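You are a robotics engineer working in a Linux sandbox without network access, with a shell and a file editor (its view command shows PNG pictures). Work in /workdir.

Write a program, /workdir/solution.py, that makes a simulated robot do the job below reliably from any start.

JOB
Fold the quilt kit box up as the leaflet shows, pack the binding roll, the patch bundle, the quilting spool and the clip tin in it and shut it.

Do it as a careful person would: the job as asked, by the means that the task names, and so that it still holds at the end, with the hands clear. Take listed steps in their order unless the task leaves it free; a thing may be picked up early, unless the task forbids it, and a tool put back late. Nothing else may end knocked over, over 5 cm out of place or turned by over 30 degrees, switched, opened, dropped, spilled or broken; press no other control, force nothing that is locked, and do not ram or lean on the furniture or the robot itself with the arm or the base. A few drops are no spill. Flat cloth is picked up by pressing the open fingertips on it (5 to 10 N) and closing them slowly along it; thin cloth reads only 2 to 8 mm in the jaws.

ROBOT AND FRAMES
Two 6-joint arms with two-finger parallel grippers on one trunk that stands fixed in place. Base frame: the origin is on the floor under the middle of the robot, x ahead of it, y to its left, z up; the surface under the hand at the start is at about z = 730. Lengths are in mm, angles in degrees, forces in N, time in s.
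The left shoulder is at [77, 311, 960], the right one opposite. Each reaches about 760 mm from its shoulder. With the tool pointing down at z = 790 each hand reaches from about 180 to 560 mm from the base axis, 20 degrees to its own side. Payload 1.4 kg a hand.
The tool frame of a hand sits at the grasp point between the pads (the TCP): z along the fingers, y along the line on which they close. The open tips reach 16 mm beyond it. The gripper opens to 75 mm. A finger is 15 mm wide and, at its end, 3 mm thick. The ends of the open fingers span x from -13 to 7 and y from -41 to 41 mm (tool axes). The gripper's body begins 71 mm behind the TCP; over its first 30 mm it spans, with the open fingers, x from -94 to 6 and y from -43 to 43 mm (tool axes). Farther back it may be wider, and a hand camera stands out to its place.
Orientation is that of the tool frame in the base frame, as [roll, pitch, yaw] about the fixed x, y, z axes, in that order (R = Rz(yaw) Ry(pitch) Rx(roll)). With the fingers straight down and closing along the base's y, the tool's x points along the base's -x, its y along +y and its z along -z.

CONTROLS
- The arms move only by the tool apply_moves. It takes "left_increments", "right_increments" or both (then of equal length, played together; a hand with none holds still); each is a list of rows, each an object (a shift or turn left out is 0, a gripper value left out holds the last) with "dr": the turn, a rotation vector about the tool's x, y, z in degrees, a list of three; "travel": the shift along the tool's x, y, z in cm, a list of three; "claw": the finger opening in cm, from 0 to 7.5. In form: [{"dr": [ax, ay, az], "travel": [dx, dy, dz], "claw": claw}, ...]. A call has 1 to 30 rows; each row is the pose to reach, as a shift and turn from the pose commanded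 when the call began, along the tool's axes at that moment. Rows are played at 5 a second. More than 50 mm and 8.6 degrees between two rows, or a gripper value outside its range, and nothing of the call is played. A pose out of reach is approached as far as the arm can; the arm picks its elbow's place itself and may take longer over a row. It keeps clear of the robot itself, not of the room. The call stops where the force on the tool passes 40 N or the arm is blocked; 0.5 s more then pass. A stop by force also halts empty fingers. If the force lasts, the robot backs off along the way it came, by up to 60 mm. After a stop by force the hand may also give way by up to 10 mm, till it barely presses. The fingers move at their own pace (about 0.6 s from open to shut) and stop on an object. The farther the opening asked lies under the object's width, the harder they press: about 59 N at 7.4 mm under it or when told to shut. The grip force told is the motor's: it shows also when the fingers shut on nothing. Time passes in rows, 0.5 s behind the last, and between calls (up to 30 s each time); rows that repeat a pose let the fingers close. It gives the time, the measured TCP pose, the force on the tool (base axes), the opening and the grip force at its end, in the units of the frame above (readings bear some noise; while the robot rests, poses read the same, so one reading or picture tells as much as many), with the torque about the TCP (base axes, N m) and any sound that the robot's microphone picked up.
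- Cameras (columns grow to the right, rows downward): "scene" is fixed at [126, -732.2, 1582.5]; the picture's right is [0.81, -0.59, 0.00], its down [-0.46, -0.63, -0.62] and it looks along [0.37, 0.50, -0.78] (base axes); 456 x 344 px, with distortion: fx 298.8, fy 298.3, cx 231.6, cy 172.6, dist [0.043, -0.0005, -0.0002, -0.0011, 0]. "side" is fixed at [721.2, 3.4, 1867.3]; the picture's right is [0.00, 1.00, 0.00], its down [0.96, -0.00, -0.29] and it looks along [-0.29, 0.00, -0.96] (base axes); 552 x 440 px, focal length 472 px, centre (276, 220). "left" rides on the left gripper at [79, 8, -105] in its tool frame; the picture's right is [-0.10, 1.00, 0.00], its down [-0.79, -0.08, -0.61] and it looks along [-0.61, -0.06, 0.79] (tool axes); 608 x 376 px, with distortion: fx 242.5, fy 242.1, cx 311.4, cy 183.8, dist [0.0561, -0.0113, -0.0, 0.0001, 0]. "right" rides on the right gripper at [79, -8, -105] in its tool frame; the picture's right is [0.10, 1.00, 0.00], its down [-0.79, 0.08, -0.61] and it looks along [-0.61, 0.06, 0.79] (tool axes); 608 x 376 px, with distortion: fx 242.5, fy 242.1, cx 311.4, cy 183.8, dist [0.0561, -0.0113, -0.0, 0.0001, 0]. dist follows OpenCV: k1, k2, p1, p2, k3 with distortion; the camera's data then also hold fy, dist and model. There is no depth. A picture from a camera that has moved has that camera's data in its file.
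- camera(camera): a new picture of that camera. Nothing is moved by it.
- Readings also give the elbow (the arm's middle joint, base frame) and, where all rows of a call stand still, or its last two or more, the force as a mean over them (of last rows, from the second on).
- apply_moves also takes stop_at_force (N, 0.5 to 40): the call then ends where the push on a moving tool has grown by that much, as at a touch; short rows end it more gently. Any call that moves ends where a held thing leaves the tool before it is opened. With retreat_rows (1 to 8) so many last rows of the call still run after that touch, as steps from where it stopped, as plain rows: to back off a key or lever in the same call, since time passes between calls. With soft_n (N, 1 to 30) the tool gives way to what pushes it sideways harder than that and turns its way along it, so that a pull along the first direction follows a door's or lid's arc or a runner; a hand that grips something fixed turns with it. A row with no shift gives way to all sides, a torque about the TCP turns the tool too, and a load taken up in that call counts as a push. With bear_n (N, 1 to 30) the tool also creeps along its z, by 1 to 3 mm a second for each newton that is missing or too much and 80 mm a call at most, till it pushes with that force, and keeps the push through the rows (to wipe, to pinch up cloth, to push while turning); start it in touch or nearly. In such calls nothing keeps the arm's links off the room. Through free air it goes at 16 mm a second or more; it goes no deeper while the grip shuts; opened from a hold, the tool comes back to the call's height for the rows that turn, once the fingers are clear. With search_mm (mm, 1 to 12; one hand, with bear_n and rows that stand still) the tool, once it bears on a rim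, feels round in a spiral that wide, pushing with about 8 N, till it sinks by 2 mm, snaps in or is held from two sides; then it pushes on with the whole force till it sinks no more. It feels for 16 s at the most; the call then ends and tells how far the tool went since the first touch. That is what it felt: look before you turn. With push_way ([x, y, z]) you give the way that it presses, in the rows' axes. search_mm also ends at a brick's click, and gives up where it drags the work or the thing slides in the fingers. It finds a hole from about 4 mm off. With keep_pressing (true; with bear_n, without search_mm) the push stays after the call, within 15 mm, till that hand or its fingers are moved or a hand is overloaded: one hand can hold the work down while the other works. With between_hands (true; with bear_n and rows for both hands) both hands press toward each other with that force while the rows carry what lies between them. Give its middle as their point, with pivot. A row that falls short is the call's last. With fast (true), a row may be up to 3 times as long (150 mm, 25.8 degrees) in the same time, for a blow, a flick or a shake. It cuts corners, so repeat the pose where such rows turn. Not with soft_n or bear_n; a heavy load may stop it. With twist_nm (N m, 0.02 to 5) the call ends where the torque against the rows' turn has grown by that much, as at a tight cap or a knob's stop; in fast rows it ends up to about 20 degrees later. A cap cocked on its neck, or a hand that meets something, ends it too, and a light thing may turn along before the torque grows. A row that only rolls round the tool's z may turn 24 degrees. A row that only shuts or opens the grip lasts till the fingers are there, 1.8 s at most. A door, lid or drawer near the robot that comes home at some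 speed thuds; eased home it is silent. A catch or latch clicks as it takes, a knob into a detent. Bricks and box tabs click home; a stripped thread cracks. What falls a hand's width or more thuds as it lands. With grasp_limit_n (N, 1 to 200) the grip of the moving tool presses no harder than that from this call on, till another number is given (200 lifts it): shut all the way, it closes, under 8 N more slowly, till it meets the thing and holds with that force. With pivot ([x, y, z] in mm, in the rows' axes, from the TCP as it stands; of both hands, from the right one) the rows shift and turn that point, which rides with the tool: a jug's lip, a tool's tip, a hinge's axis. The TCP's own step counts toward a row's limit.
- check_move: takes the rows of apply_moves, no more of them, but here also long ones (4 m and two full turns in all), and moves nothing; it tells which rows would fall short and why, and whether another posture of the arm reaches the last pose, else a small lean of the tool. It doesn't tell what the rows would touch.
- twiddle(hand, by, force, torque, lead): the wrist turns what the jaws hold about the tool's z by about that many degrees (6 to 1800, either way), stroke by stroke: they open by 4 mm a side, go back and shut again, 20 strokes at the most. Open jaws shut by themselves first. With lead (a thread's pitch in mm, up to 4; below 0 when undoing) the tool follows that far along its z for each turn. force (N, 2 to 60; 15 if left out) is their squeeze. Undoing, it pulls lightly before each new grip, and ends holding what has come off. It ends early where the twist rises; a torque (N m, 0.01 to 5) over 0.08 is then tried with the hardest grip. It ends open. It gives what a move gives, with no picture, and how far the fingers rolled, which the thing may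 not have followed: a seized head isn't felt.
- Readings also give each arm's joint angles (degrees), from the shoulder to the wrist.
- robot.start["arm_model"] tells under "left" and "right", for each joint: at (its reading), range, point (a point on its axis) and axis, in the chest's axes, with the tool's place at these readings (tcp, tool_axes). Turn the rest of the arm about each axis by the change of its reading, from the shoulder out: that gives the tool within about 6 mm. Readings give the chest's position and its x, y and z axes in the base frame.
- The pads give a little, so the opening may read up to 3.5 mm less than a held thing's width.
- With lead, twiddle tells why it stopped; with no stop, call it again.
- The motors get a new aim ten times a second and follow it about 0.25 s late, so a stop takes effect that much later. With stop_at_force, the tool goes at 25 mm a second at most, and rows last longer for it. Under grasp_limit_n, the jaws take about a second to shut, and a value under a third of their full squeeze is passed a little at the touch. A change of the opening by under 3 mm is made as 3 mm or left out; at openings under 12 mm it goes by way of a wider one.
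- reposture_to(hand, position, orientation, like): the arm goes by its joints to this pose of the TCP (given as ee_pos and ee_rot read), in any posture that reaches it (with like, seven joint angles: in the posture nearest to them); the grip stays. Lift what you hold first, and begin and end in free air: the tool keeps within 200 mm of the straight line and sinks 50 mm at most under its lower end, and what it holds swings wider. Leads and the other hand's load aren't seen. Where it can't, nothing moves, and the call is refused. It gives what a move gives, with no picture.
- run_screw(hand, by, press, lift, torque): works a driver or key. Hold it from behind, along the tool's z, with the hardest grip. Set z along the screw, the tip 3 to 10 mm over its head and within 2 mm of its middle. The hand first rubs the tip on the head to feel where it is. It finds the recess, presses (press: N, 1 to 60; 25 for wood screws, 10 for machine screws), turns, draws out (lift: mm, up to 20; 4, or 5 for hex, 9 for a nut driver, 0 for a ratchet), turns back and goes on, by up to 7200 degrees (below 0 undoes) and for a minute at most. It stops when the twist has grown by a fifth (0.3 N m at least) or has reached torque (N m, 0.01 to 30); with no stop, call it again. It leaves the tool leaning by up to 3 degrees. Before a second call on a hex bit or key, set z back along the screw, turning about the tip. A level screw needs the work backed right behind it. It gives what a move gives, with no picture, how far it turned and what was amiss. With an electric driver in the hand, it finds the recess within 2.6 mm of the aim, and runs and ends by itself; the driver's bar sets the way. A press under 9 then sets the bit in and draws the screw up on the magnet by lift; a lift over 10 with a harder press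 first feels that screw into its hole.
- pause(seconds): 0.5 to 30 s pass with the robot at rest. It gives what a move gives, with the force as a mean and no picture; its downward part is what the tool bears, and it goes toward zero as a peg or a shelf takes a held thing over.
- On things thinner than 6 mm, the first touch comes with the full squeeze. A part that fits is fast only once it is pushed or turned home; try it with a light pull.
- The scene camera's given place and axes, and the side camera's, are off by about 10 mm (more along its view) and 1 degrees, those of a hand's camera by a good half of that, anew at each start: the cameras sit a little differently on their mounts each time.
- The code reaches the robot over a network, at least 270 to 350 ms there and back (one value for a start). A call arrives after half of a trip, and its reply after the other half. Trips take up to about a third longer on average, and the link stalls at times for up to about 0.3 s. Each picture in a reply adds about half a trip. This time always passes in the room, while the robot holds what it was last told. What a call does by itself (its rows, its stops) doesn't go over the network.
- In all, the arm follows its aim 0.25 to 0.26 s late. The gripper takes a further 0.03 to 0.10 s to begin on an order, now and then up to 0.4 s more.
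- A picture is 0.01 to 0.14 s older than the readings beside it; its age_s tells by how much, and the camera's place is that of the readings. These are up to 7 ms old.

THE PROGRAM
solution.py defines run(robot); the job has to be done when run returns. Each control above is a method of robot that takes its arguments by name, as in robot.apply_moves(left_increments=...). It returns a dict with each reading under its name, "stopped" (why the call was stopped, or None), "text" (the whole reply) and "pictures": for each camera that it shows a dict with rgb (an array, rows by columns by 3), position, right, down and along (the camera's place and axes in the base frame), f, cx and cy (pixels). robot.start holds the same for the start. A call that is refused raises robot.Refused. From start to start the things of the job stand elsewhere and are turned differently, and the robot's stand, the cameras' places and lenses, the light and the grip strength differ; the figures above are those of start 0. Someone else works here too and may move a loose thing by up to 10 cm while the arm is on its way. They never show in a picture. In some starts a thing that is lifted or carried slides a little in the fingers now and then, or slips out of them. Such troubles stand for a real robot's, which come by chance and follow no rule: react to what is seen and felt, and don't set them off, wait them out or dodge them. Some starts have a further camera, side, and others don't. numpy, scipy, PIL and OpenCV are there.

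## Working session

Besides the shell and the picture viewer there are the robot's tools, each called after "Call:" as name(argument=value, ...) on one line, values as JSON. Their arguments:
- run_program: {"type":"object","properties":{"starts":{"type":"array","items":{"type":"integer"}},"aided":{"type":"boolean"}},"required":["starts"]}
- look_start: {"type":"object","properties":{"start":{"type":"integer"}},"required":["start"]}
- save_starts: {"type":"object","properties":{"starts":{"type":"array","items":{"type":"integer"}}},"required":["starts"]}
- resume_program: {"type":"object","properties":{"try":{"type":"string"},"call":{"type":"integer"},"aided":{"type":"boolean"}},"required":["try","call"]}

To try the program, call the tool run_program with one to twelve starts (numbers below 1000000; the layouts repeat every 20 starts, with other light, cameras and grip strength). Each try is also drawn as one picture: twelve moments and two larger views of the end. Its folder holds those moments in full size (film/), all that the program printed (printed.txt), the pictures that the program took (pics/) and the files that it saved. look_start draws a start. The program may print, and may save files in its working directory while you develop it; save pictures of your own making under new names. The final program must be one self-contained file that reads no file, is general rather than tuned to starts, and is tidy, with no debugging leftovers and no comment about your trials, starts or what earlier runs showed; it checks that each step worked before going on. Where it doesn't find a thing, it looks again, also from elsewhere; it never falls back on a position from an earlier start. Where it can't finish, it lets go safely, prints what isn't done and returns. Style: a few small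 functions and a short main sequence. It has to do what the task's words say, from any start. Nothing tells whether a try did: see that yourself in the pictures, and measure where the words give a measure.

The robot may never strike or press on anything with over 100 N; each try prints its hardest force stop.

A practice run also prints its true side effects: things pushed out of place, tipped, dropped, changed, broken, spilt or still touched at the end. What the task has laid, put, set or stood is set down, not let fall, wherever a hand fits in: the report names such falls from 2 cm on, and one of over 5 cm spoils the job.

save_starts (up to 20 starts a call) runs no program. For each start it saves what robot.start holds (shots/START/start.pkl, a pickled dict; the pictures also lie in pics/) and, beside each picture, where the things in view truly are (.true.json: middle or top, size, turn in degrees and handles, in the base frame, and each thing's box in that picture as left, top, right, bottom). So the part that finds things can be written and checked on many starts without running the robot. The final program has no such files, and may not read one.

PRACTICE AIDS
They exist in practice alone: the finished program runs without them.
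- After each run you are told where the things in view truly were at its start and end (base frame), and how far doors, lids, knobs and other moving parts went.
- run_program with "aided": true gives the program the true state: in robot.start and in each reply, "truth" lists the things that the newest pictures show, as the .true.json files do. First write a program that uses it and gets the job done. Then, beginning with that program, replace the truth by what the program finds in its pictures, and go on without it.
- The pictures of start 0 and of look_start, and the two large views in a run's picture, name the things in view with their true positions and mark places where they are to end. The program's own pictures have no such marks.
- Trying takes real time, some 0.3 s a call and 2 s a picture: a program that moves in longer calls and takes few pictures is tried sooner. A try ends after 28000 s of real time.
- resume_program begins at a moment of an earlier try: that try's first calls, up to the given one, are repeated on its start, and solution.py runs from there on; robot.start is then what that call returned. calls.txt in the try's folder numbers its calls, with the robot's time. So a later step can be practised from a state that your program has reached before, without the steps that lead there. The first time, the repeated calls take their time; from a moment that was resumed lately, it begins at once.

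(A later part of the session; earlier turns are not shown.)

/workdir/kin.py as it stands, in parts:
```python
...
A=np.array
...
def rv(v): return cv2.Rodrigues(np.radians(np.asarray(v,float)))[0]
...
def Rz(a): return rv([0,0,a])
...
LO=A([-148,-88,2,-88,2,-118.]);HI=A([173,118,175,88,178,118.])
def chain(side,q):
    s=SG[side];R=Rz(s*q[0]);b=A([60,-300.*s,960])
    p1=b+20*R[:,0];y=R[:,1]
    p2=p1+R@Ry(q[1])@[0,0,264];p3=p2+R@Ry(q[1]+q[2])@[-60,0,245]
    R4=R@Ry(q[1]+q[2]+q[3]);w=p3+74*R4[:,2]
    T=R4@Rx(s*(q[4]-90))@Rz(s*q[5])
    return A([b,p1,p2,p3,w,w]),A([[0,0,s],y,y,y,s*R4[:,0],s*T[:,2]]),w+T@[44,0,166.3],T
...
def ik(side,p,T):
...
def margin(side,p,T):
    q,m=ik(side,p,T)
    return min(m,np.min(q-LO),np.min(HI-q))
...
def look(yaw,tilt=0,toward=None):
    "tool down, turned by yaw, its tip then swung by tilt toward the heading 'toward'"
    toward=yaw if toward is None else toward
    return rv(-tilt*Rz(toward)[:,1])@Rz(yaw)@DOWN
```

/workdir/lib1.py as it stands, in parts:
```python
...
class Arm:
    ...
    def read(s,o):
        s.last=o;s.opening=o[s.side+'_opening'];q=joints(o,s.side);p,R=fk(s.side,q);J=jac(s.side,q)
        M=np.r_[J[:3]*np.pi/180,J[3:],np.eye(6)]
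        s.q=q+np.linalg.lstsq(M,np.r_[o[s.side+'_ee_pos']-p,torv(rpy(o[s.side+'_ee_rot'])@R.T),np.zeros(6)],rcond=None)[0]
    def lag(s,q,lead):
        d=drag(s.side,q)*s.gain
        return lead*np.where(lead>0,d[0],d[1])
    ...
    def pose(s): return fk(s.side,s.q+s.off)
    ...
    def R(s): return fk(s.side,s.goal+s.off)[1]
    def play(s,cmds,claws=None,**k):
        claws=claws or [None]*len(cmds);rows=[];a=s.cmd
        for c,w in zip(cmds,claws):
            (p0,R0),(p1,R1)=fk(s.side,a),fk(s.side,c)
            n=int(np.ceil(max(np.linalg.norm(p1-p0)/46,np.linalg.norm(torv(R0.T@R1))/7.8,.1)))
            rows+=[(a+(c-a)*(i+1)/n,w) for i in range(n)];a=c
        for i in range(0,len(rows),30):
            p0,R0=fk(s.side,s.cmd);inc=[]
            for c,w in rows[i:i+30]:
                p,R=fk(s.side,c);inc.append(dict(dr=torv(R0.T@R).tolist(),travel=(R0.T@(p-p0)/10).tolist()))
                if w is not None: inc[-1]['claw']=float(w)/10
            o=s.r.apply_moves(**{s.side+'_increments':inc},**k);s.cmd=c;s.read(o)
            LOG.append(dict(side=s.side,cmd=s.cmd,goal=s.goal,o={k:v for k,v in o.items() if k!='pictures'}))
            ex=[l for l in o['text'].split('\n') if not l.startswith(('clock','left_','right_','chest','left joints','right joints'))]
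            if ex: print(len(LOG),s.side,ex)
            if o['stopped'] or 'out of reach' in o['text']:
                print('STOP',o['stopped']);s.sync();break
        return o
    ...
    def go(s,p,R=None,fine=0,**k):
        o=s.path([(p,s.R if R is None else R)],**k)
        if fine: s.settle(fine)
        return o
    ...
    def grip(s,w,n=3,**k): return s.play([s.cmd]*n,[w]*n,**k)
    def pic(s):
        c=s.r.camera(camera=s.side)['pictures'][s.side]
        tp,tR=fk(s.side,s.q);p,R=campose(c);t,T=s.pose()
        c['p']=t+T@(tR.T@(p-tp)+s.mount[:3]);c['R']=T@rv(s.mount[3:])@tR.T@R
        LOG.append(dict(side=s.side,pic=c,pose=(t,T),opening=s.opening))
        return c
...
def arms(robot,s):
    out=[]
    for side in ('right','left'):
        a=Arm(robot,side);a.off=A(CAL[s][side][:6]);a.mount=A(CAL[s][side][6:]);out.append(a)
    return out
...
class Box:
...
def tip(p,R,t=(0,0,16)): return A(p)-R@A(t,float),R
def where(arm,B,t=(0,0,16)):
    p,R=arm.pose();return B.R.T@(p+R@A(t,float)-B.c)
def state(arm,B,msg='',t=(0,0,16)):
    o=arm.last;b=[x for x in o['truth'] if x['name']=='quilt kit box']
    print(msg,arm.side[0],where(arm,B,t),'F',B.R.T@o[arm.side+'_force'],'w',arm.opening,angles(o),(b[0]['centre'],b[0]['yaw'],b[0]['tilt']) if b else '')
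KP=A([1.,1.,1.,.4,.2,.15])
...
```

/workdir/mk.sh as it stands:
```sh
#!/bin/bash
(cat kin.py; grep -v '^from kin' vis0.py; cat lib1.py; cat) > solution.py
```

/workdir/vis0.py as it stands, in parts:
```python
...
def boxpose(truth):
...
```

Call:
run_program(starts=[16], aided=true)

```text
start 16: the program ran to its end; ended at 34 s after 19 calls; force stops 0; side effects: kit box is still touched; picture: runs/016_start16/film.png
truly, at the start (base frame, mm): quilt kit box middle [431.0, -170.0, 731.0], turned 176.0 degrees; binding roll middle [299.0, 189.0, 753.0], turned -90.0 degrees; quilt kit box inside top [431.0, -172.0, 733.0], turned 176.0 degrees; patch bundle middle [423.0, 125.0, 749.0], turned -86.0 degrees; quilting spool middle [326.0, 117.0, 755.0], turned -90.0 degrees; clip tin middle [401.0, 195.0, 747.0], turned -93.0 degrees; quilt kit box right front ear middle [321.0, -52.0, 731.0], turned to -0.0 degrees (shut 90.0, open 0.0); quilt kit box right side middle [313.0, -161.0, 731.0], turned to 0.0 degrees (shut 90.0, open 0.0); parts board middle [361.0, 157.0, 734.0], turned -90.0 degrees; quilt kit box front wall middle [439.0, -61.0, 731.0], turned to -0.0 degrees (shut 90.0, open 0.0); quilt kit box right back ear middle [305.0, -270.0, 731.0], turned to 0.0 degrees (shut 90.0, open 0.0); quilt kit box wall top middle [441.0, -33.0, 731.0], turned to -0.0 degrees (shut 90.0, open 0.0); quilt kit box inner wall middle [444.0, -5.0, 731.0], turned to -0.0 degrees (shut 90.0, open 0.0); quilt kit box back wall middle [423.0, -279.0, 731.0], turned to -0.0 degrees (shut 90.0, open 0.0); quilt kit box right lid wing middle [307.0, -378.0, 731.0], turned to 0.0 degrees (shut 90.0, open 0.0); quilt kit box left front ear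 middle [558.0, -69.0, 731.0], turned to -0.0 degrees (shut 90.0, open 0.0)
truly, at the end (base frame, mm): quilt kit box middle [427.0, -170.0, 731.0], turned 176.0 degrees; binding roll middle [299.0, 189.0, 753.0], turned -90.0 degrees; quilt kit box inside top [426.0, -171.0, 733.0], turned 176.0 degrees; patch bundle middle [423.0, 125.0, 749.0], turned -86.0 degrees; quilting spool middle [326.0, 117.0, 755.0], turned -90.0 degrees; clip tin middle [401.0, 195.0, 747.0], turned -93.0 degrees; quilt kit box right side middle [308.0, -161.0, 734.0], turned to 6.6 degrees (shut 90.0, open 0.0); quilt kit box right back ear middle [301.0, -270.0, 734.0], turned to 0.0 degrees (shut 90.0, open 0.0); quilt kit box right front ear middle [316.0, -51.0, 734.0], turned to 0.0 degrees (shut 90.0, open 0.0); quilt kit box back wall middle [419.0, -279.0, 732.0], turned to 0.0 degrees (shut 90.0, open 0.0); quilt kit box front wall middle [434.0, -61.0, 732.0], turned to 0.0 degrees (shut 90.0, open 0.0); quilt kit box wall top middle [436.0, -32.0, 732.0], turned to -0.0 degrees (shut 90.0, open 0.0); quilt kit box inner wall middle [438.0, -4.0, 732.0], turned to -0.0 degrees (shut 90.0, open 0.0); quilt kit box right lid wing middle [303.0, -378.0, 732.0], turned to 0.0 degrees (shut 90.0, open 0.0); quilt kit box left side middle [545.0, -178.0, 732.0], turned to 0.0 degrees (shut 90.0, open 0.0); quilt kit box lid middle [411.0, -382.0, 732.0], turned to -0.0 degrees (shut 90.0, open 0.0)
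truly, parts that move: quilt kit box right front ear turns from 90 (shut) to 0 (open) degrees: -0 at the start, -0 to -0 on the way, 0 at the end; quilt kit box right side turns from 90 (shut) to 0 (open) degrees: 0 at the start, 0 to 24.5 on the way, 6.6 at the end; quilt kit box front wall turns from 90 (shut) to 0 (open) degrees: -0 at the start, -0 to -0 on the way, 0 at the end; quilt kit box right back ear turns from 90 (shut) to 0 (open) degrees: 0 at the start, 0 to 0 on the way, 0 at the end; quilt kit box wall top turns from 90 (shut) to 0 (open) degrees: -0 at the start, -0 to -0 on the way, -0 at the end; quilt kit box inner wall turns from 90 (shut) to 0 (open) degrees: -0 at the start, -0 to -0 on the way, -0 at the end; quilt kit box back wall turns from 90 (shut) to 0 (open) degrees: -0 at the start, -0 to -0 on the way, 0 at the end; quilt kit box right lid wing turns from 90 (shut) to 0 (open) degrees: 0 at the start, 0 to 0 on the way, 0 at the end
 r [-148.9   -8.9   -1.6] F [-0.1 -1.  25.7] w 74.9  ([431.0, -170.0, 731.0], 176.0, 0)
9.0 r [-147.1   -9.7   -1.6] F [-1.3  1.8 23.4] w 71.0  ([430.0, -170.0, 731.0], 176.0, 0)
3 71.0 71.0 9.2 [-146.6,-9.6,-0.2|rs=2] [-75.6  -9.5   0.1] [-4.8, 1.8, 25.4] [-0.02, -0.92, 0.05]
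6 70.9 71.0 8.2 [-146.6,-9.9,1.6|rs=4] [-75.7  -9.7   0. ] [-5.5, 2.1, 23.4] [-0.2, -0.96, 0.06]
9 70.8 70.6 7.4 [-146.5,-9.9,4.3|rs=7] [-76.   -9.8  -0. ] [-4.4, 2.1, 23.6] [-0.15, -1.05, 0.09]
12 70.7 70.6 6.7 [-146.3,-10.3,7.4|rs=10] [-76.  -10.2   0.4] [-3.6, 2.8, 21.7] [-0.15, -1.02, 0.11]
16 70.4 68.2 12.1 [-145.5,-10.7,11.6|rs=15] [-78.3 -10.8   0.5] [-2.4, 1.9, 22.8] [-0.06, -1.08, 0.09]
20 70.1 67.9 9.5 [-144.6,-10.4,15.1|rs=19] [-78.2 -10.5   0.7] [-2.6, 2.2, 22.8] [-0.08, -1.06, 0.13]
25 69.6 67.5 7.0 [-143.2,-10.6,19.5|rs=24] [-78.4 -10.9   0.9] [-1.0, 2.4, 22.7] [-0.03, -1.01, 0.19]
30 69.0 54.2 0.1 [-133.6,-9.8,19.8|rs=7] [-82.7 -10.6   1.2] [1.5, -0.5, 19.3] [-0.05, -0.6, 0.09]
40 67.5 51.1 0.0 [-129.2,-9.3,25.1|rs=7] [-83.8 -10.5   1.7] [1.8, 1.6, 18.0] [-0.08, -0.59, 0.01]
 r [-106.5   -9.9   13.4] F [ 2.5  1.5 17. ] w 51.1 rs=7 ([427.0, -170.0, 731.0], 176.0, 0)
```

```bash
cd /workdir
cat > an4.py <<'E'
from vis0 import *
import glob
for r in range(160,520,40):
    out=[]
    for yaw in (0,90,180):
        ok=[t for t in range(-70,71,2) if margin('right',A([60+r,-300,735.])-look(yaw,t,0)@[0,0,16],look(yaw,t,0))>3]
        out.append((min(ok),max(ok)) if ok else None)
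    print(r,out)
for s in range(20):
    T={}
    for f in glob.glob(f'shots/{s}/pics/*.true.json'):
        for t in json.load(open(f))['things']: T[t['name']]=t
    c,y=boxpose(list(T.values()));R=Rz(y)
    o=f"{s:2d} c {c[:2].round()} yaw {y:5.1f} r {np.hypot(c[0]-60,c[1]+300):.0f} rad {np.degrees(np.arctan2(c[1]+300,c[0]-60)):.0f} rl {np.hypot(c[0]-60,c[1]-300):.0f}"
    for k in ('parts board','leaflet'):
        if k in T: t=T[k];o+=f" | {k[:5]} {(R.T@(t['centre']-c))[:2].round()} {t['size']} {(t['yaw']-y+90)%180-90:.0f}"
    print(o)
E
python3 an4.py
```

```text
160 [(-66, 20), (-66, 70), None]
200 [(-58, 28), (-58, 20), None]
240 [(-48, 36), (-52, 30), None]
280 [(-42, 48), (-44, 42), None]
320 [(-34, 56), (-38, 50), None]
360 [(-26, 60), (-32, 54), None]
400 [(-18, 64), (-24, 58), None]
440 [(-10, 68), (-18, 64), None]
480 [(0, 70), (-10, 68), None]
 0 c [ 444. -227.] yaw -16.4 r 391 rad 11 rl 652
 1 c [365. -74.] yaw   9.4 r 380 rad 37 rl 482 | parts [ 12. 323.] [150.0, 230.0, 8.0] -21
 2 c [ 454. -306.] yaw   6.1 r 394 rad -1 rl 723
 3 c [ 393. -210.] yaw -39.2 r 345 rad 15 rl 609
 4 c [ 360. -199.] yaw  -6.9 r 317 rad 19 rl 582 | parts [-82. 346.] [150.0, 230.0, 8.0] 52
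 5 c [ 393. -274.] yaw -15.6 r 334 rad 4 rl 664
 6 c [ 449. -127.] yaw -32.3 r 425 rad 24 rl 578 | parts [-239.  262.] [150.0, 230.0, 8.0] 12
 7 c [414. -75.] yaw  11.2 r 419 rad 32 rl 516
 8 c [470. -60.] yaw -13.0 r 475 rad 30 rl 545 | parts [-72. 345.] [150.0, 230.0, 8.0] -29
 9 c [ 476. -263.] yaw   8.2 r 417 rad 5 rl 700 | parts [ 25. 385.] [150.0, 230.0, 8.0] -46
10 c [ 486. -195.] yaw   0.2 r 439 rad 14 rl 653 | parts [ 47. 362.] [150.0, 230.0, 8.0] -38
11 c [ 354. -296.] yaw   5.9 r 294 rad 1 rl 664 | parts [  5. 350.] [150.0, 230.0, 8.0] -86
12 c [ 396. -286.] yaw   5.9 r 337 rad 2 rl 676 | parts [ 39. 402.] [150.0, 230.0, 8.0] 32
13 c [ 462. -176.] yaw   9.7 r 420 rad 17 rl 623 | parts [ 36. 312.] [150.0, 230.0, 8.0] 72
14 c [ 467. -165.] yaw  -8.9 r 429 rad 18 rl 618
15 c [ 430. -160.] yaw  -3.7 r 395 rad 21 rl 590
16 c [ 431. -170.] yaw  -4.3 r 393 rad 19 rl 599 | parts [-94. 321.] [150.0, 230.0, 8.0] -86
17 c [ 397. -224.] yaw -37.2 r 345 rad 13 rl 623
18 c [ 443. -172.] yaw -14.3 r 404 rad 19 rl 608 | parts [-40. 371.] [150.0, 230.0, 8.0] 19
19 c [ 472. -255.] yaw  11.1 r 414 rad 6 rl 691
```

```bash
cd /workdir && python3 - <<'E'
s=open('lib1.py').read()
s+='''
def bear(arm,knots,claw=None,hold=1,**k):
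    "knots: (point, R, tool point, force); one row each"
    cmds=[]
    for p,R,t,F in knots:
        q,m=ik(arm.side,*tip(p,R,t));q-=arm.off
        if min(m,(q-LO).min()-1,(HI-q).min()-1)<1: print('REACH',arm.side,p,q.round(),m)
        P,W,_,_=chain(arm.side,q+arm.off);tau=np.cross(W,p-P)@A(F,float)/1000
        arm.lead=np.clip(arm.lead+(q-arm.goal)/.15,-1,1);arm.goal=q
        cmds.append(q+.93*arm.lag(q,arm.lead)+tau/KP)
    claws=list(claw) if np.ndim(claw) else [claw]*len(cmds)
    return arm.play(cmds+cmds[-1:]*hold,claws+claws[-1:]*hold,**k)
def sind(a): return np.sin(np.radians(a))
def cosd(a): return np.cos(np.radians(a))
Z=A([0,0,1.])
def jaws(u,sg):
    "tool down, closing along u"
    y=sg*u;return np.c_[np.cross(y,-Z),y,-Z]
'''
open('lib1.py','w').write(s)
E
./mk.sh <<'E'
def main(robot):
    R,L=arms(robot,16);B=Box(robot.start['truth'])
    L.go([250,400,950])
    u=-B.R[:,0];H=B(-93.5,-10,3);Lf=50.5;sg=1;n=np.cross(u,Z);T0=jaws(u,sg)
    T=lambda f:rv(n*f)@T0
    ta=lambda w:A([0,-sg*w/2,16])
    a=H+u*(Lf+3-75);F=-Z*18
    R.go(*tip(a+Z*70,T(-2),ta(75)),claw=75)
    R.go(*tip(a+Z*8,T(-2),ta(75)),fine=1,step=10)
    R.go(*tip(a,T(-2),ta(75)),step=3,free=False)
    bear(R,[(a,T(-2),ta(75),F*f) for f in (.3,.6,1)]);state(R,B,'pressed',ta(75));print(where(R,B,ta(-75)))
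    for k in range(3):
        w=R.opening
        R.grip(max(w-30,0),n=2,grasp_limit_n=10);w=R.opening;state(R,B,('pinch',R.last['right_gripper_force']),ta(w));print(where(R,B,ta(-w)))
        p,_=R.pose();a=p+_@ta(w)
        bear(R,[(a,T(f),ta(w-f*f*.005),F) for f in (3,7,12,17,22,27,32)]);w=R.opening;state(R,B,('rolled',R.last['right_gripper_force']),ta(w));print(where(R,B,ta(-w)))
        R.pic()
        ws=np.linspace(w,75,3)[1:]
        bear(R,[(a,T(32),ta(x),F) for x in ws],claw=ws,grasp_limit_n=200);state(R,B,'open',ta(R.opening))
        bear(R,[(a,T(f),ta(75),F) for f in (25,18,11,4,-2)]);state(R,B,'back',ta(R.opening));print(where(R,B,ta(-75)))
E
```

```text
(no output)
```

Call:
run_program(starts=[16], aided=true)

```text
start 16: the program ran to its end; ended at 51 s after 23 calls; force stops 1, the hardest at 40 N; side effects: kit box is still touched; picture: runs/017_start16/film.png
truly, at the start (base frame, mm): quilt kit box middle [431.0, -170.0, 731.0], turned 176.0 degrees; binding roll middle [299.0, 189.0, 753.0], turned -90.0 degrees; quilt kit box inside top [431.0, -172.0, 733.0], turned 176.0 degrees; patch bundle middle [423.0, 125.0, 749.0], turned -86.0 degrees; quilting spool middle [326.0, 117.0, 755.0], turned -90.0 degrees; clip tin middle [401.0, 195.0, 747.0], turned -93.0 degrees; quilt kit box right front ear middle [321.0, -52.0, 731.0], turned to -0.0 degrees (shut 90.0, open 0.0); quilt kit box right side middle [313.0, -161.0, 731.0], turned to 0.0 degrees (shut 90.0, open 0.0); parts board middle [361.0, 157.0, 734.0], turned -90.0 degrees; quilt kit box front wall middle [439.0, -61.0, 731.0], turned to -0.0 degrees (shut 90.0, open 0.0); quilt kit box right back ear middle [305.0, -270.0, 731.0], turned to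 0.0 degrees (shut 90.0, open 0.0); quilt kit box wall top middle [441.0, -33.0, 731.0], turned to -0.0 degrees (shut 90.0, open 0.0); quilt kit box inner wall middle [444.0, -5.0, 731.0], turned to -0.0 degrees (shut 90.0, open 0.0); quilt kit box back wall middle [423.0, -279.0, 731.0], turned to -0.0 degrees (shut 90.0, open 0.0); quilt kit box right lid wing middle [307.0, -378.0, 731.0], turned to 0.0 degrees (shut 90.0, open 0.0); quilt kit box left front ear middle [558.0, -69.0, 731.0], turned to -0.0 degrees (shut 90.0, open 0.0)
truly, at the end (base frame, mm): quilt kit box middle [421.0, -169.0, 731.0], turned 176.0 degrees; binding roll middle [299.0, 189.0, 753.0], turned -90.0 degrees; quilt kit box inside top [421.0, -171.0, 733.0], turned 176.0 degrees; patch bundle middle [423.0, 125.0, 749.0], turned -86.0 degrees; quilting spool middle [326.0, 117.0, 755.0], turned -90.0 degrees; clip tin middle [401.0, 195.0, 747.0], turned -93.0 degrees; quilt kit box right side middle [306.0, -161.0, 744.0], turned to 29.9 degrees (shut 90.0, open 0.0); quilt kit box right back ear middle [299.0, -270.0, 744.0], turned to 0.0 degrees (shut 90.0, open 0.0); quilt kit box right front ear middle [314.0, -51.0, 744.0], turned to 0.0 degrees (shut 90.0, open 0.0); quilt kit box back wall middle [414.0, -278.0, 731.0], turned to 0.0 degrees (shut 90.0, open 0.0); quilt kit box front wall middle [429.0, -60.0, 732.0], turned to 0.2 degrees (shut 90.0, open 0.0); quilt kit box wall top middle [431.0, -32.0, 732.0], turned to -0.0 degrees (shut 90.0, open 0.0); quilt kit box right lid wing middle [298.0, -378.0, 732.0], turned to 0.0 degrees (shut 90.0, open 0.0); quilt kit box inner wall middle [433.0, -4.0, 732.0], turned to -0.0 degrees (shut 90.0, open 0.0); quilt kit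 box lid middle [406.0, -382.0, 732.0], turned to -0.0 degrees (shut 90.0, open 0.0); quilt kit box left side middle [540.0, -178.0, 732.0], turned to 0.1 degrees (shut 90.0, open 0.0)
truly, parts that move: quilt kit box right front ear turns from 90 (shut) to 0 (open) degrees: -0 at the start, -0 to -0 on the way, 0 at the end; quilt kit box right side turns from 90 (shut) to 0 (open) degrees: 0 at the start, 0 to 60.3 on the way, 29.9 at the end; quilt kit box front wall turns from 90 (shut) to 0 (open) degrees: -0 at the start, -0 to 0.2 on the way, 0.2 at the end; quilt kit box right back ear turns from 90 (shut) to 0 (open) degrees: 0 at the start, 0 to 0 on the way, 0 at the end; quilt kit box wall top turns from 90 (shut) to 0 (open) degrees: -0 at the start, -0 to -0 on the way, -0 at the end; quilt kit box inner wall turns from 90 (shut) to 0 (open) degrees: -0 at the start, -0 to -0 on the way, -0 at the end; quilt kit box back wall turns from 90 (shut) to 0 (open) degrees: -0 at the start, -0 to -0 on the way, 0 at the end; quilt kit box right lid wing turns from 90 (shut) to 0 (open) degrees: 0 at the start, 0 to 0 on the way, 0 at the end
pressed r [-76.4 -10.6  -1.5] F [ 0.9  2.  27.8] w 74.9  ([431.0, -170.0, 731.0], 176.0, 0)
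[-151.4  -11.1   -3. ]
('pinch', 8.4) r [-78.1 -10.6  -1.7] F [-1.3  1.6 26.2] w 71.4  ([430.0, -170.0, 731.0], 176.0, 0)
[-149.5  -11.1   -3. ]
('rolled', 0.1) r [-82.5 -10.4   1.2] F [ 1.2  1.5 20.3] w 46.8 rs=17 ([429.0, -170.0, 731.0], 176.0, 0)
[-122.1  -11.6   26.1]
open r [-84.4  -9.    1.4] F [ 6.7  3.3 17.3] w 73.7 rs=17 ([428.0, -170.0, 731.0], 176.0, 0)
back r [-85.7 -10.4  -0.3] F [-0.8  1.2 23.7] w 74.5 rs=17 ([428.0, -170.0, 731.0], 176.0, 0)
[-160.4  -11.7   -1.5]
('pinch', 11.7) r [-90.3 -10.1  -0.3] F [ 1.   2.3 22.9] w 61.6 rs=18 ([425.0, -169.0, 731.0], 176.0, 0)
[-151.9  -10.7   -2. ]
12 right ['stops so far: 1, the hardest at 40 N', 'stopped in row 8 (right hand): the force on the tool passed its limit at 40 N (the readings are from after the stop); the commanded pose is now the measured one']
STOP stopped in row 8 (right hand): the force on the tool passed its limit at 40 N (the readings are from after the stop); the commanded pose is now the measured one
('rolled', 0.9) r [-96.4 -10.7   4.7] F [0.1 0.8 1.6] w 47.2 rs=57 ([428.0, -170.0, 731.0], 176.0, 0)
[-135.9  -11.2   30.6]
14 right ['stops so far: 1, the hardest at 40 N']
open r [-96.2  -8.8   1.9] F [ 7.   3.8 14.8] w 74.5 rs=28 ([428.0, -170.0, 731.0], 176.0, 0)
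15 right ['stops so far: 1, the hardest at 40 N']
back r [-98.3 -10.6  -0. ] F [-0.8  2.2 23.4] w 74.9 rs=28 ([428.0, -170.0, 731.0], 176.0, 0)
[-173.2  -11.9   -0.8]
16 right ['stops so far: 1, the hardest at 40 N']
('pinch', 2.3) r [-105.1   -8.8    0.4] F [ 0.2 -0.2 21.2] w 45.2 rs=28 ([422.0, -169.0, 731.0], 176.0, 0)
[-150.2   -9.3   -1.7]
17 right ['stops so far: 1, the hardest at 40 N']
('rolled', 0.2) r [-103.5  -10.1    1.2] F [ 0.5  0.5 19.9] w 44.5 rs=60 ([422.0, -169.0, 731.0], 176.0, 0)
[-140.9  -10.4   25.4]
19 right ['stops so far: 1, the hardest at 40 N']
open r [-105.4   -8.7    1.5] F [ 6.6  2.5 16.5] w 74.1 rs=30 ([421.0, -169.0, 731.0], 176.0, 0)
20 right ['stops so far: 1, the hardest at 40 N']
back r [-107.7   -9.1   -0.1] F [ 4.1  3.  20.8] w 74.5 rs=30 ([421.0, -169.0, 731.0], 176.0, 0)
[-182.4  -11.    -1.7]
```

```bash
cd /workdir && python3 - <<'E'
s=open('lib1.py').read()
s=s.replace("if not l.startswith(('clock',","if not l.startswith(('clock','stops so far',")
s+='''
def span(a,Lf,th,f):
    "opening and contact height when the flap stands at th and the tool is rolled by f"
    return a*cosd(f)+Lf*cosd(th-f),Lf*sind(th-f)-a*sind(f)
def carried(a,Lf,th0,f):
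    h=span(a,Lf,th0,0)[1];return f+np.degrees(np.arcsin(np.clip((h+a*sind(f))/Lf,-1,1)))
'''
open('lib1.py','w').write(s)
E
./mk.sh <<'E'
def main(robot):
    R,L=arms(robot,16);B=Box(robot.start['truth'])
    L.go([250,400,950])
    u=-B.R[:,0];Lf=50.5;sg=1;n=np.cross(u,Z);T0=jaws(u,sg)
    T=lambda f:rv(n*f)@T0
    ta=lambda w:A([0,-sg*w/2,16])
    F=-Z*14;th=0
    for k,top in enumerate((26,32,32)):
        B=Box(R.last['truth']) if k==0 else B
        c=[t for t in R.last['truth'] if t['name']=='quilt kit box'][0]['centre'];B.c[:2]=c[:2]
        th=[t for t in R.last['truth'] if t['name']=='quilt kit box right side'][0]['now']
        aa=75-3-Lf*cosd(th)-1.5*sind(th);a=B(-93.5,-10,3)-u*aa
        if k==0: R.go(*tip(a+Z*70,T(-2),ta(75)),claw=75)
        R.go(*tip(a+Z*8,T(-2),ta(75)),fine=1,step=10)
        R.go(*tip(a,T(-2),ta(75)),step=3,free=False)
        bear(R,[(a,T(-2),ta(75),F*f) for f in (.3,.6,1)]);state(R,B,'pressed',ta(75));print(where(R,B,ta(-75)))
        R.grip(62,n=2,grasp_limit_n=9);w=R.opening;state(R,B,('pinch',R.last['right_gripper_force']),ta(w));print(where(R,B,ta(-w)))
        p,_=R.pose();a[:2]=(p+_@ta(w))[:2];aa=w-Lf*cosd(th)
        fs=np.linspace(0,top,8)[1:];ws=[span(aa,Lf,carried(aa,Lf,th,f),f)[0] for f in fs];print('plan',carried(aa,Lf,th,top),ws[-1])
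        bear(R,[(a,T(f),ta(x),F) for f,x in zip(fs,ws)],claw=[x-6 for x in ws]);w=R.opening;state(R,B,('rolled',R.last['right_gripper_force']),ta(w));print(where(R,B,ta(-w)))
        if k==2:
            for x in np.arange(w-5,20,-5):
                bear(R,[(a,T(top),ta(x),F)]*2,claw=x,grasp_limit_n=25);w=R.opening;state(R,B,('close',R.last['right_gripper_force']),ta(w))
        R.pic()
        ws=np.linspace(w,75,4)[1:]
        bear(R,[(a+Z*3*i,T(top),ta(x),F*(1-i/2)) for i,x in enumerate(ws)],claw=ws,grasp_limit_n=200);state(R,B,'open',ta(R.opening))
    R.last=robot.pause(seconds=10);state(R,B)
E
```

```text
(no output)
```

Call:
run_program(starts=[16], aided=true)

```text
start 16: the program ran to its end; ended at 85 s after 38 calls; force stops 0; side effects: none; picture: runs/018_start16/film.png
truly, at the start (base frame, mm): quilt kit box middle [431.0, -170.0, 731.0], turned 176.0 degrees; binding roll middle [299.0, 189.0, 753.0], turned -90.0 degrees; quilt kit box inside top [431.0, -172.0, 733.0], turned 176.0 degrees; patch bundle middle [423.0, 125.0, 749.0], turned -86.0 degrees; quilting spool middle [326.0, 117.0, 755.0], turned -90.0 degrees; clip tin middle [401.0, 195.0, 747.0], turned -93.0 degrees; quilt kit box right front ear middle [321.0, -52.0, 731.0], turned to -0.0 degrees (shut 90.0, open 0.0); quilt kit box right side middle [313.0, -161.0, 731.0], turned to 0.0 degrees (shut 90.0, open 0.0); parts board middle [361.0, 157.0, 734.0], turned -90.0 degrees; quilt kit box front wall middle [439.0, -61.0, 731.0], turned to -0.0 degrees (shut 90.0, open 0.0); quilt kit box right back ear middle [305.0, -270.0, 731.0], turned to 0.0 degrees (shut 90.0, open 0.0); quilt kit box wall top middle [441.0, -33.0, 731.0], turned to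 -0.0 degrees (shut 90.0, open 0.0); quilt kit box inner wall middle [444.0, -5.0, 731.0], turned to -0.0 degrees (shut 90.0, open 0.0); quilt kit box back wall middle [423.0, -279.0, 731.0], turned to -0.0 degrees (shut 90.0, open 0.0); quilt kit box right lid wing middle [307.0, -378.0, 731.0], turned to 0.0 degrees (shut 90.0, open 0.0); quilt kit box left front ear middle [558.0, -69.0, 731.0], turned to -0.0 degrees (shut 90.0, open 0.0)
truly, at the end (base frame, mm): quilt kit box middle [421.0, -168.0, 732.0], turned 177.0 degrees; binding roll middle [299.0, 189.0, 753.0], turned -90.0 degrees; quilt kit box inside top [421.0, -170.0, 733.0], turned 177.0 degrees; patch bundle middle [423.0, 125.0, 749.0], turned -86.0 degrees; quilting spool middle [326.0, 117.0, 755.0], turned -90.0 degrees; clip tin middle [401.0, 195.0, 747.0], turned -93.0 degrees; quilt kit box right side middle [302.0, -161.0, 732.0], turned to 1.3 degrees (shut 90.0, open 0.0); quilt kit box right back ear middle [296.0, -270.0, 732.0], turned to 0.1 degrees (shut 90.0, open 0.0); quilt kit box right front ear middle [309.0, -52.0, 732.0], turned to 0.0 degrees (shut 90.0, open 0.0); quilt kit box back wall middle [414.0, -277.0, 732.0], turned to 0.0 degrees (shut 90.0, open 0.0); quilt kit box front wall middle [427.0, -59.0, 732.0], turned to 0.0 degrees (shut 90.0, open 0.0); quilt kit box wall top middle [429.0, -31.0, 732.0], turned to -0.0 degrees (shut 90.0, open 0.0); quilt kit box inner wall middle [431.0, -3.0, 732.0], turned to -0.0 degrees (shut 90.0, open 0.0); quilt kit box left side middle [539.0, -175.0, 732.0], turned to 0.0 degrees (shut 90.0, open 0.0); quilt kit box right lid wing middle [300.0, -378.0, 732.0], turned to 0.0 degrees (shut 90.0, open 0.0); quilt kit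 box lid middle [408.0, -381.0, 731.0], turned to -0.0 degrees (shut 90.0, open 0.0)
truly, parts that move: quilt kit box right front ear turns from 90 (shut) to 0 (open) degrees: -0 at the start, -0 to -0 on the way, 0 at the end; quilt kit box right side turns from 90 (shut) to 0 (open) degrees: 0 at the start, 0 to 1.3 on the way, 1.3 at the end; quilt kit box front wall turns from 90 (shut) to 0 (open) degrees: -0 at the start, -0 to -0 on the way, 0 at the end; quilt kit box right back ear turns from 90 (shut) to 0 (open) degrees: 0 at the start, 0 to 0.1 on the way, 0.1 at the end; quilt kit box wall top turns from 90 (shut) to 0 (open) degrees: -0 at the start, -0 to -0 on the way, -0 at the end; quilt kit box inner wall turns from 90 (shut) to 0 (open) degrees: -0 at the start, -0 to -0 on the way, -0 at the end; quilt kit box back wall turns from 90 (shut) to 0 (open) degrees: -0 at the start, -0 to -0 on the way, 0 at the end; quilt kit box right lid wing turns from 90 (shut) to 0 (open) degrees: 0 at the start, 0 to 0 on the way, 0 at the end
pressed r [-73.5  -8.9   0.3] F [ 2.7  1.7 22.4] w 74.5  ([431.0, -170.0, 731.0], 176.0, 0)
[-148.5   -9.4   -1.7]
('pinch', 8.1) r [-75.2  -8.9   0.4] F [-1.5  1.8 21.6] w 71.0  ([430.0, -170.0, 731.0], 176.0, 0)
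[-146.2   -9.4   -1.6]
plan 36.25052974743429 68.11925009367782
('rolled', 0.1) r [-76.6 -10.4   1.8] F [-3.  -0.8 16.3] w 63.6  ([430.0, -170.0, 731.0], 176.0, 0)
[-133.7  -10.9   29.9]
open r [-77.3  -9.    8.6] F [ 7.4  3.4 -2.7] w 74.9  ([430.0, -170.0, 732.0], 176.0, 0)
pressed r [-73.6  -7.9   0.4] F [ 2.6 -0.6 22.5] w 74.5  ([430.0, -170.0, 732.0], 176.0, 0)
[-148.6   -8.3   -1.6]
('pinch', 7.7) r [-75.   -7.9   0.3] F [-1.5  1.1 22.4] w 72.5  ([429.0, -170.0, 731.0], 176.0, 0)
[-147.5   -8.5   -1.6]
plan 45.347468390567485 67.79294945286351
('rolled', 0.1) r [-75.4 -11.3   2.1] F [-2.1  0.1 15.9] w 62.0  ([428.0, -170.0, 731.0], 176.0, 0)
[-127.8  -11.8   35.2]
open r [-78.5  -9.5   8. ] F [ 7.9  2.5 -3.1] w 74.9  ([428.0, -170.0, 732.0], 176.0, 0)
pressed r [-74.   -8.9   0.7] F [ 2.3  1.6 20.4] w 74.5  ([428.0, -170.0, 732.0], 176.0, 0)
[-148.9   -9.2   -1.4]
('pinch', 9.5) r [-76.5  -8.6   0.2] F [ 0.9  0.9 22.4] w 71.0  ([427.0, -169.0, 731.0], 176.0, 0)
[-147.5   -9.1   -1.7]
plan 44.42231765687238 66.70270831540117
('rolled', 0.1) r [-77.4 -11.8   2.3] F [-2.4 -0.9 14.8] w 59.7 rs=1 ([426.0, -169.0, 731.0], 176.0, 0)
[-128.   -12.4   33.9]
('close', 0.1) r [-77.8 -11.8   1.9] F [-3.8 -0.3 14.7] w 55.4 rs=1 ([426.0, -169.0, 731.0], 176.0, 0)
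('close', 0.1) r [-79.1 -11.7   2. ] F [-2.4  0.5 15.7] w 49.1 rs=1 ([425.0, -169.0, 731.0], 176.0, 0)
('close', 0.0) r [-80.3 -12.    2. ] F [-3.6 -0.3 15.1] w 43.7 rs=1 ([424.0, -169.0, 731.0], 176.0, 0)
('close', 0.0) r [-81.1 -11.9   1.9] F [-2.9 -0.4 16.4] w 39.4 rs=1 ([423.0, -169.0, 731.0], 176.0, 0)
('close', 0.1) r [-82.4 -12.    1.9] F [-3.5  0.5 14.6] w 33.9 rs=1 ([422.0, -169.0, 731.0], 176.0, 0)
('close', 0.1) r [-83.2 -12.    2.1] F [-3.6  0.1 16. ] w 29.2 rs=1 ([422.0, -168.0, 731.0], 177.0, 0)
('close', 0.2) r [-84.  -12.1   1.9] F [-4.2 -0.7 15.5] w 25.0 rs=1 ([421.0, -168.0, 731.0], 177.0, 0)
open r [-77.4  -5.9   8.9] F [ 7.3  3.4 -2.7] w 74.9 rs=1 ([421.0, -168.0, 732.0], 177.0, 0)
 r [-109.    -5.8   29.1] F [ 7.1  2.4 -3.6] w 74.9 rs=1 ([421.0, -168.0, 732.0], 177.0, 0)
```

```bash
cd /workdir
sed -n '/^def main/,$p' solution.py > e.py
python3 - <<'E'
s=open('/workdir/e.py').read()
s=s.replace("R.grip(62,n=2","R.grip(58-10*k,n=2").replace(",claw=[x-6 for x in ws])",")")
open('/workdir/e.py','w').write(s)
E
./mk.sh < e.py
```

```text
(no output)
```

Call:
run_program(starts=[16], aided=true)

```text
start 16: the program ran to its end; ended at 81 s after 35 calls; force stops 0; side effects: none; picture: runs/019_start16/film.png
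truly, at the start (base frame, mm): quilt kit box middle [431.0, -170.0, 731.0], turned 176.0 degrees; binding roll middle [299.0, 189.0, 753.0], turned -90.0 degrees; quilt kit box inside top [431.0, -172.0, 733.0], turned 176.0 degrees; patch bundle middle [423.0, 125.0, 749.0], turned -86.0 degrees; quilting spool middle [326.0, 117.0, 755.0], turned -90.0 degrees; clip tin middle [401.0, 195.0, 747.0], turned -93.0 degrees; quilt kit box right front ear middle [321.0, -52.0, 731.0], turned to -0.0 degrees (shut 90.0, open 0.0); quilt kit box right side middle [313.0, -161.0, 731.0], turned to 0.0 degrees (shut 90.0, open 0.0); parts board middle [361.0, 157.0, 734.0], turned -90.0 degrees; quilt kit box front wall middle [439.0, -61.0, 731.0], turned to -0.0 degrees (shut 90.0, open 0.0); quilt kit box right back ear middle [305.0, -270.0, 731.0], turned to 0.0 degrees (shut 90.0, open 0.0); quilt kit box wall top middle [441.0, -33.0, 731.0], turned to -0.0 degrees (shut 90.0, open 0.0); quilt kit box inner wall middle [444.0, -5.0, 731.0], turned to -0.0 degrees (shut 90.0, open 0.0); quilt kit box back wall middle [423.0, -279.0, 731.0], turned to -0.0 degrees (shut 90.0, open 0.0); quilt kit box right lid wing middle [307.0, -378.0, 731.0], turned to 0.0 degrees (shut 90.0, open 0.0); quilt kit box left front ear middle [558.0, -69.0, 731.0], turned to -0.0 degrees (shut 90.0, open 0.0)
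truly, at the end (base frame, mm): quilt kit box middle [420.0, -168.0, 732.0], turned 177.0 degrees; binding roll middle [299.0, 189.0, 753.0], turned -90.0 degrees; quilt kit box inside top [420.0, -170.0, 733.0], turned 177.0 degrees; patch bundle middle [423.0, 125.0, 749.0], turned -86.0 degrees; quilting spool middle [326.0, 117.0, 755.0], turned -90.0 degrees; clip tin middle [401.0, 195.0, 747.0], turned -93.0 degrees; quilt kit box right side middle [302.0, -161.0, 734.0], turned to 5.7 degrees (shut 90.0, open 0.0); quilt kit box right back ear middle [296.0, -270.0, 734.0], turned to 0.0 degrees (shut 90.0, open 0.0); quilt kit box right front ear middle [308.0, -51.0, 734.0], turned to 0.0 degrees (shut 90.0, open 0.0); quilt kit box back wall middle [414.0, -277.0, 732.0], turned to -0.0 degrees (shut 90.0, open 0.0); quilt kit box front wall middle [426.0, -59.0, 732.0], turned to 0.0 degrees (shut 90.0, open 0.0); quilt kit box wall top middle [428.0, -31.0, 732.0], turned to 0.0 degrees (shut 90.0, open 0.0); quilt kit box inner wall middle [430.0, -3.0, 732.0], turned to 0.0 degrees (shut 90.0, open 0.0); quilt kit box right lid wing middle [299.0, -378.0, 732.0], turned to 0.0 degrees (shut 90.0, open 0.0); quilt kit box left side middle [538.0, -175.0, 732.0], turned to 0.0 degrees (shut 90.0, open 0.0); quilt kit box lid middle [408.0, -381.0, 731.0], turned to -0.0 degrees (shut 90.0, open 0.0)
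truly, parts that move: quilt kit box right front ear turns from 90 (shut) to 0 (open) degrees: -0 at the start, -0 to -0 on the way, 0 at the end; quilt kit box right side turns from 90 (shut) to 0 (open) degrees: 0 at the start, 0 to 5.7 on the way, 5.7 at the end; quilt kit box front wall turns from 90 (shut) to 0 (open) degrees: -0 at the start, -0 to -0 on the way, 0 at the end; quilt kit box right back ear turns from 90 (shut) to 0 (open) degrees: 0 at the start, 0 to 0 on the way, 0 at the end; quilt kit box wall top turns from 90 (shut) to 0 (open) degrees: -0 at the start, -0 to -0 on the way, 0 at the end; quilt kit box inner wall turns from 90 (shut) to 0 (open) degrees: -0 at the start, -0 to -0 on the way, 0 at the end; quilt kit box back wall turns from 90 (shut) to 0 (open) degrees: -0 at the start, -0 to -0 on the way, -0 at the end; quilt kit box right lid wing turns from 90 (shut) to 0 (open) degrees: 0 at the start, 0 to 0 on the way, 0 at the end
pressed r [-73.6  -9.3   0.3] F [ 2.6  2.3 22.5] w 74.5  ([431.0, -170.0, 731.0], 176.0, 0)
[-148.6   -9.7   -1.7]
('pinch', 8.7) r [-75.2  -8.9   0.4] F [-1.3  1.7 21.6] w 71.0  ([430.0, -170.0, 731.0], 176.0, 0)
[-146.2   -9.4   -1.6]
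plan 36.25052974743429 68.11925009367782
('rolled', 0.1) r [-78.2 -10.3   1.9] F [-2.6 -0.9 15.9] w 56.9  ([429.0, -170.0, 731.0], 176.0, 0)
[-129.5  -10.9   26.6]
open r [-80.   -9.9   9.2] F [ 6.9  2.7 -2.7] w 74.9  ([429.0, -170.0, 732.0], 176.0, 0)
pressed r [-73.5  -8.9   0.5] F [ 1.4  1.3 21.8] w 74.9  ([429.0, -170.0, 731.0], 176.0, 0)
[-148.5   -9.1   -1.5]
('pinch', 5.4) r [-75.   -8.8   0.5] F [-0.2  2.  21.6] w 72.5  ([428.0, -170.0, 731.0], 176.0, 0)
[-147.4   -9.1   -1.4]
plan 45.4503140180605 67.77200908304165
('rolled', 0.1) r [-80.  -11.7   2.6] F [-2.   0.3 14.3] w 48.8 rs=2 ([426.0, -169.0, 731.0], 176.0, 0)
[-121.3  -12.5   28.6]
open r [-80.  -10.1   9.4] F [ 6.3  2.3 -2.7] w 74.9 rs=2 ([426.0, -169.0, 732.0], 176.0, 0)
pressed r [-74.1  -9.8   0.6] F [ 1.9 -1.3 21.5] w 74.5 rs=2 ([426.0, -169.0, 732.0], 176.0, 0)
[-149.    -9.3   -1.4]
('pinch', 7.0) r [-76.7 -10.3   0.4] F [-1.   0.1 21. ] w 70.6 rs=2 ([425.0, -169.0, 731.0], 176.0, 0)
[-147.3   -9.9   -1.5]
plan 46.45956900272617 65.97769947998509
('rolled', 0.0) r [-83.4 -12.8   2.8] F [-0.6 -0.8 13.1] w 46.0 rs=6 ([423.0, -168.0, 731.0], 176.0, 0)
[-122.3  -13.7   27.4]
('close', 0.1) r [-84.3 -13.2   1.9] F [-4.5  0.6 15.8] w 39.4 rs=6 ([422.0, -168.0, 731.0], 176.0, 0)
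('close', 0.0) r [-84.7 -13.2   1.8] F [-3.3  0.3 14.1] w 35.9 rs=6 ([422.0, -168.0, 731.0], 177.0, 0)
('close', 0.1) r [-85.6 -13.2   1.7] F [-4.6 -0.  15.3] w 31.6 rs=6 ([421.0, -168.0, 731.0], 177.0, 0)
('close', 0.0) r [-86.6 -13.4   1.8] F [-5.   0.3 15.1] w 26.9 rs=6 ([421.0, -168.0, 731.0], 177.0, 0)
('close', 0.1) r [-87.2 -13.6   2.2] F [-4.5 -0.4 14.5] w 22.2 rs=6 ([420.0, -168.0, 731.0], 177.0, 0)
open r [-78.9  -7.6   8. ] F [ 6.7  2.8 -3.2] w 74.5 rs=6 ([420.0, -168.0, 732.0], 177.0, 0)
 r [-110.2   -7.5   28.3] F [ 7.3  2.8 -2.1] w 74.5 rs=6 ([420.0, -168.0, 732.0], 177.0, 0)
```

```bash
cd /workdir && ./mk.sh <<'E'
def now(R,name): return [t for t in R.last['truth'] if t['name']=='quilt kit box '+name][0]['now']
def main(robot):
    R,L=arms(robot,16);B=Box(robot.start['truth'])
    L.go([250,400,950])
    Lf=50.5;sg=1
    ta=lambda w:A([0,-sg*w/2,16])
    for k,(P,G,X,tilt) in enumerate([(14,9,0,-2),(14,9,0,-4),(14,9,5,-4),(14,5,5,-4),(14,3,5,-4),(14,14,5,-4),(20,14,5,-4),(8,5,3,-4),(14,9,-4,-4)]):
        u=-B.R[:,0];n=np.cross(u,Z);T0=jaws(u,sg);T=lambda f:rv(n*f)@T0
        c=[t for t in R.last['truth'] if t['name']=='quilt kit box'][0]['centre'];B.c[:2]=c[:2]
        a=B(-93.5,-10,3)-u*21.5;F=-Z*P
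        if k==0: R.go(*tip(a+Z*70,T(tilt),ta(75)),claw=75)
        R.go(*tip(a+Z*9,T(tilt),ta(75)),fine=1,step=10,claw=75,grasp_limit_n=200)
        R.go(*tip(a+Z,T(tilt),ta(75)),step=3,free=False)
        bear(R,[(a,T(tilt),ta(75),F*f) for f in (.3,.6,1)])
        R.grip(58,n=2,grasp_limit_n=G);w=R.opening
        s=f"{P,G,X,tilt} w {w} A {where(R,B,ta(w))} B {where(R,B,ta(-w))}"
        p,_=R.pose();a[:2]=(p+_@ta(w))[:2];F=F-u*X
        bear(R,[(a,T(tilt),ta(w),F)])
        for fs in ((0,2,4),(7,10)):
            bear(R,[(a,T(f),ta(w),F) for f in fs]);s+=f" | th {now(R,'right side'):.1f} zB {where(R,B,ta(-R.opening))[2]:.1f} w {R.opening} g {R.last['right_gripper_force']} F {(B.R.T@R.last['right_force'])[[0,2]]}"
        print(s)
        bear(R,[(a+Z*3*i,T(10),ta(75),F*(1-i/2)) for i in range(3)],claw=75,grasp_limit_n=200)
E
```

```text
(no output)
```

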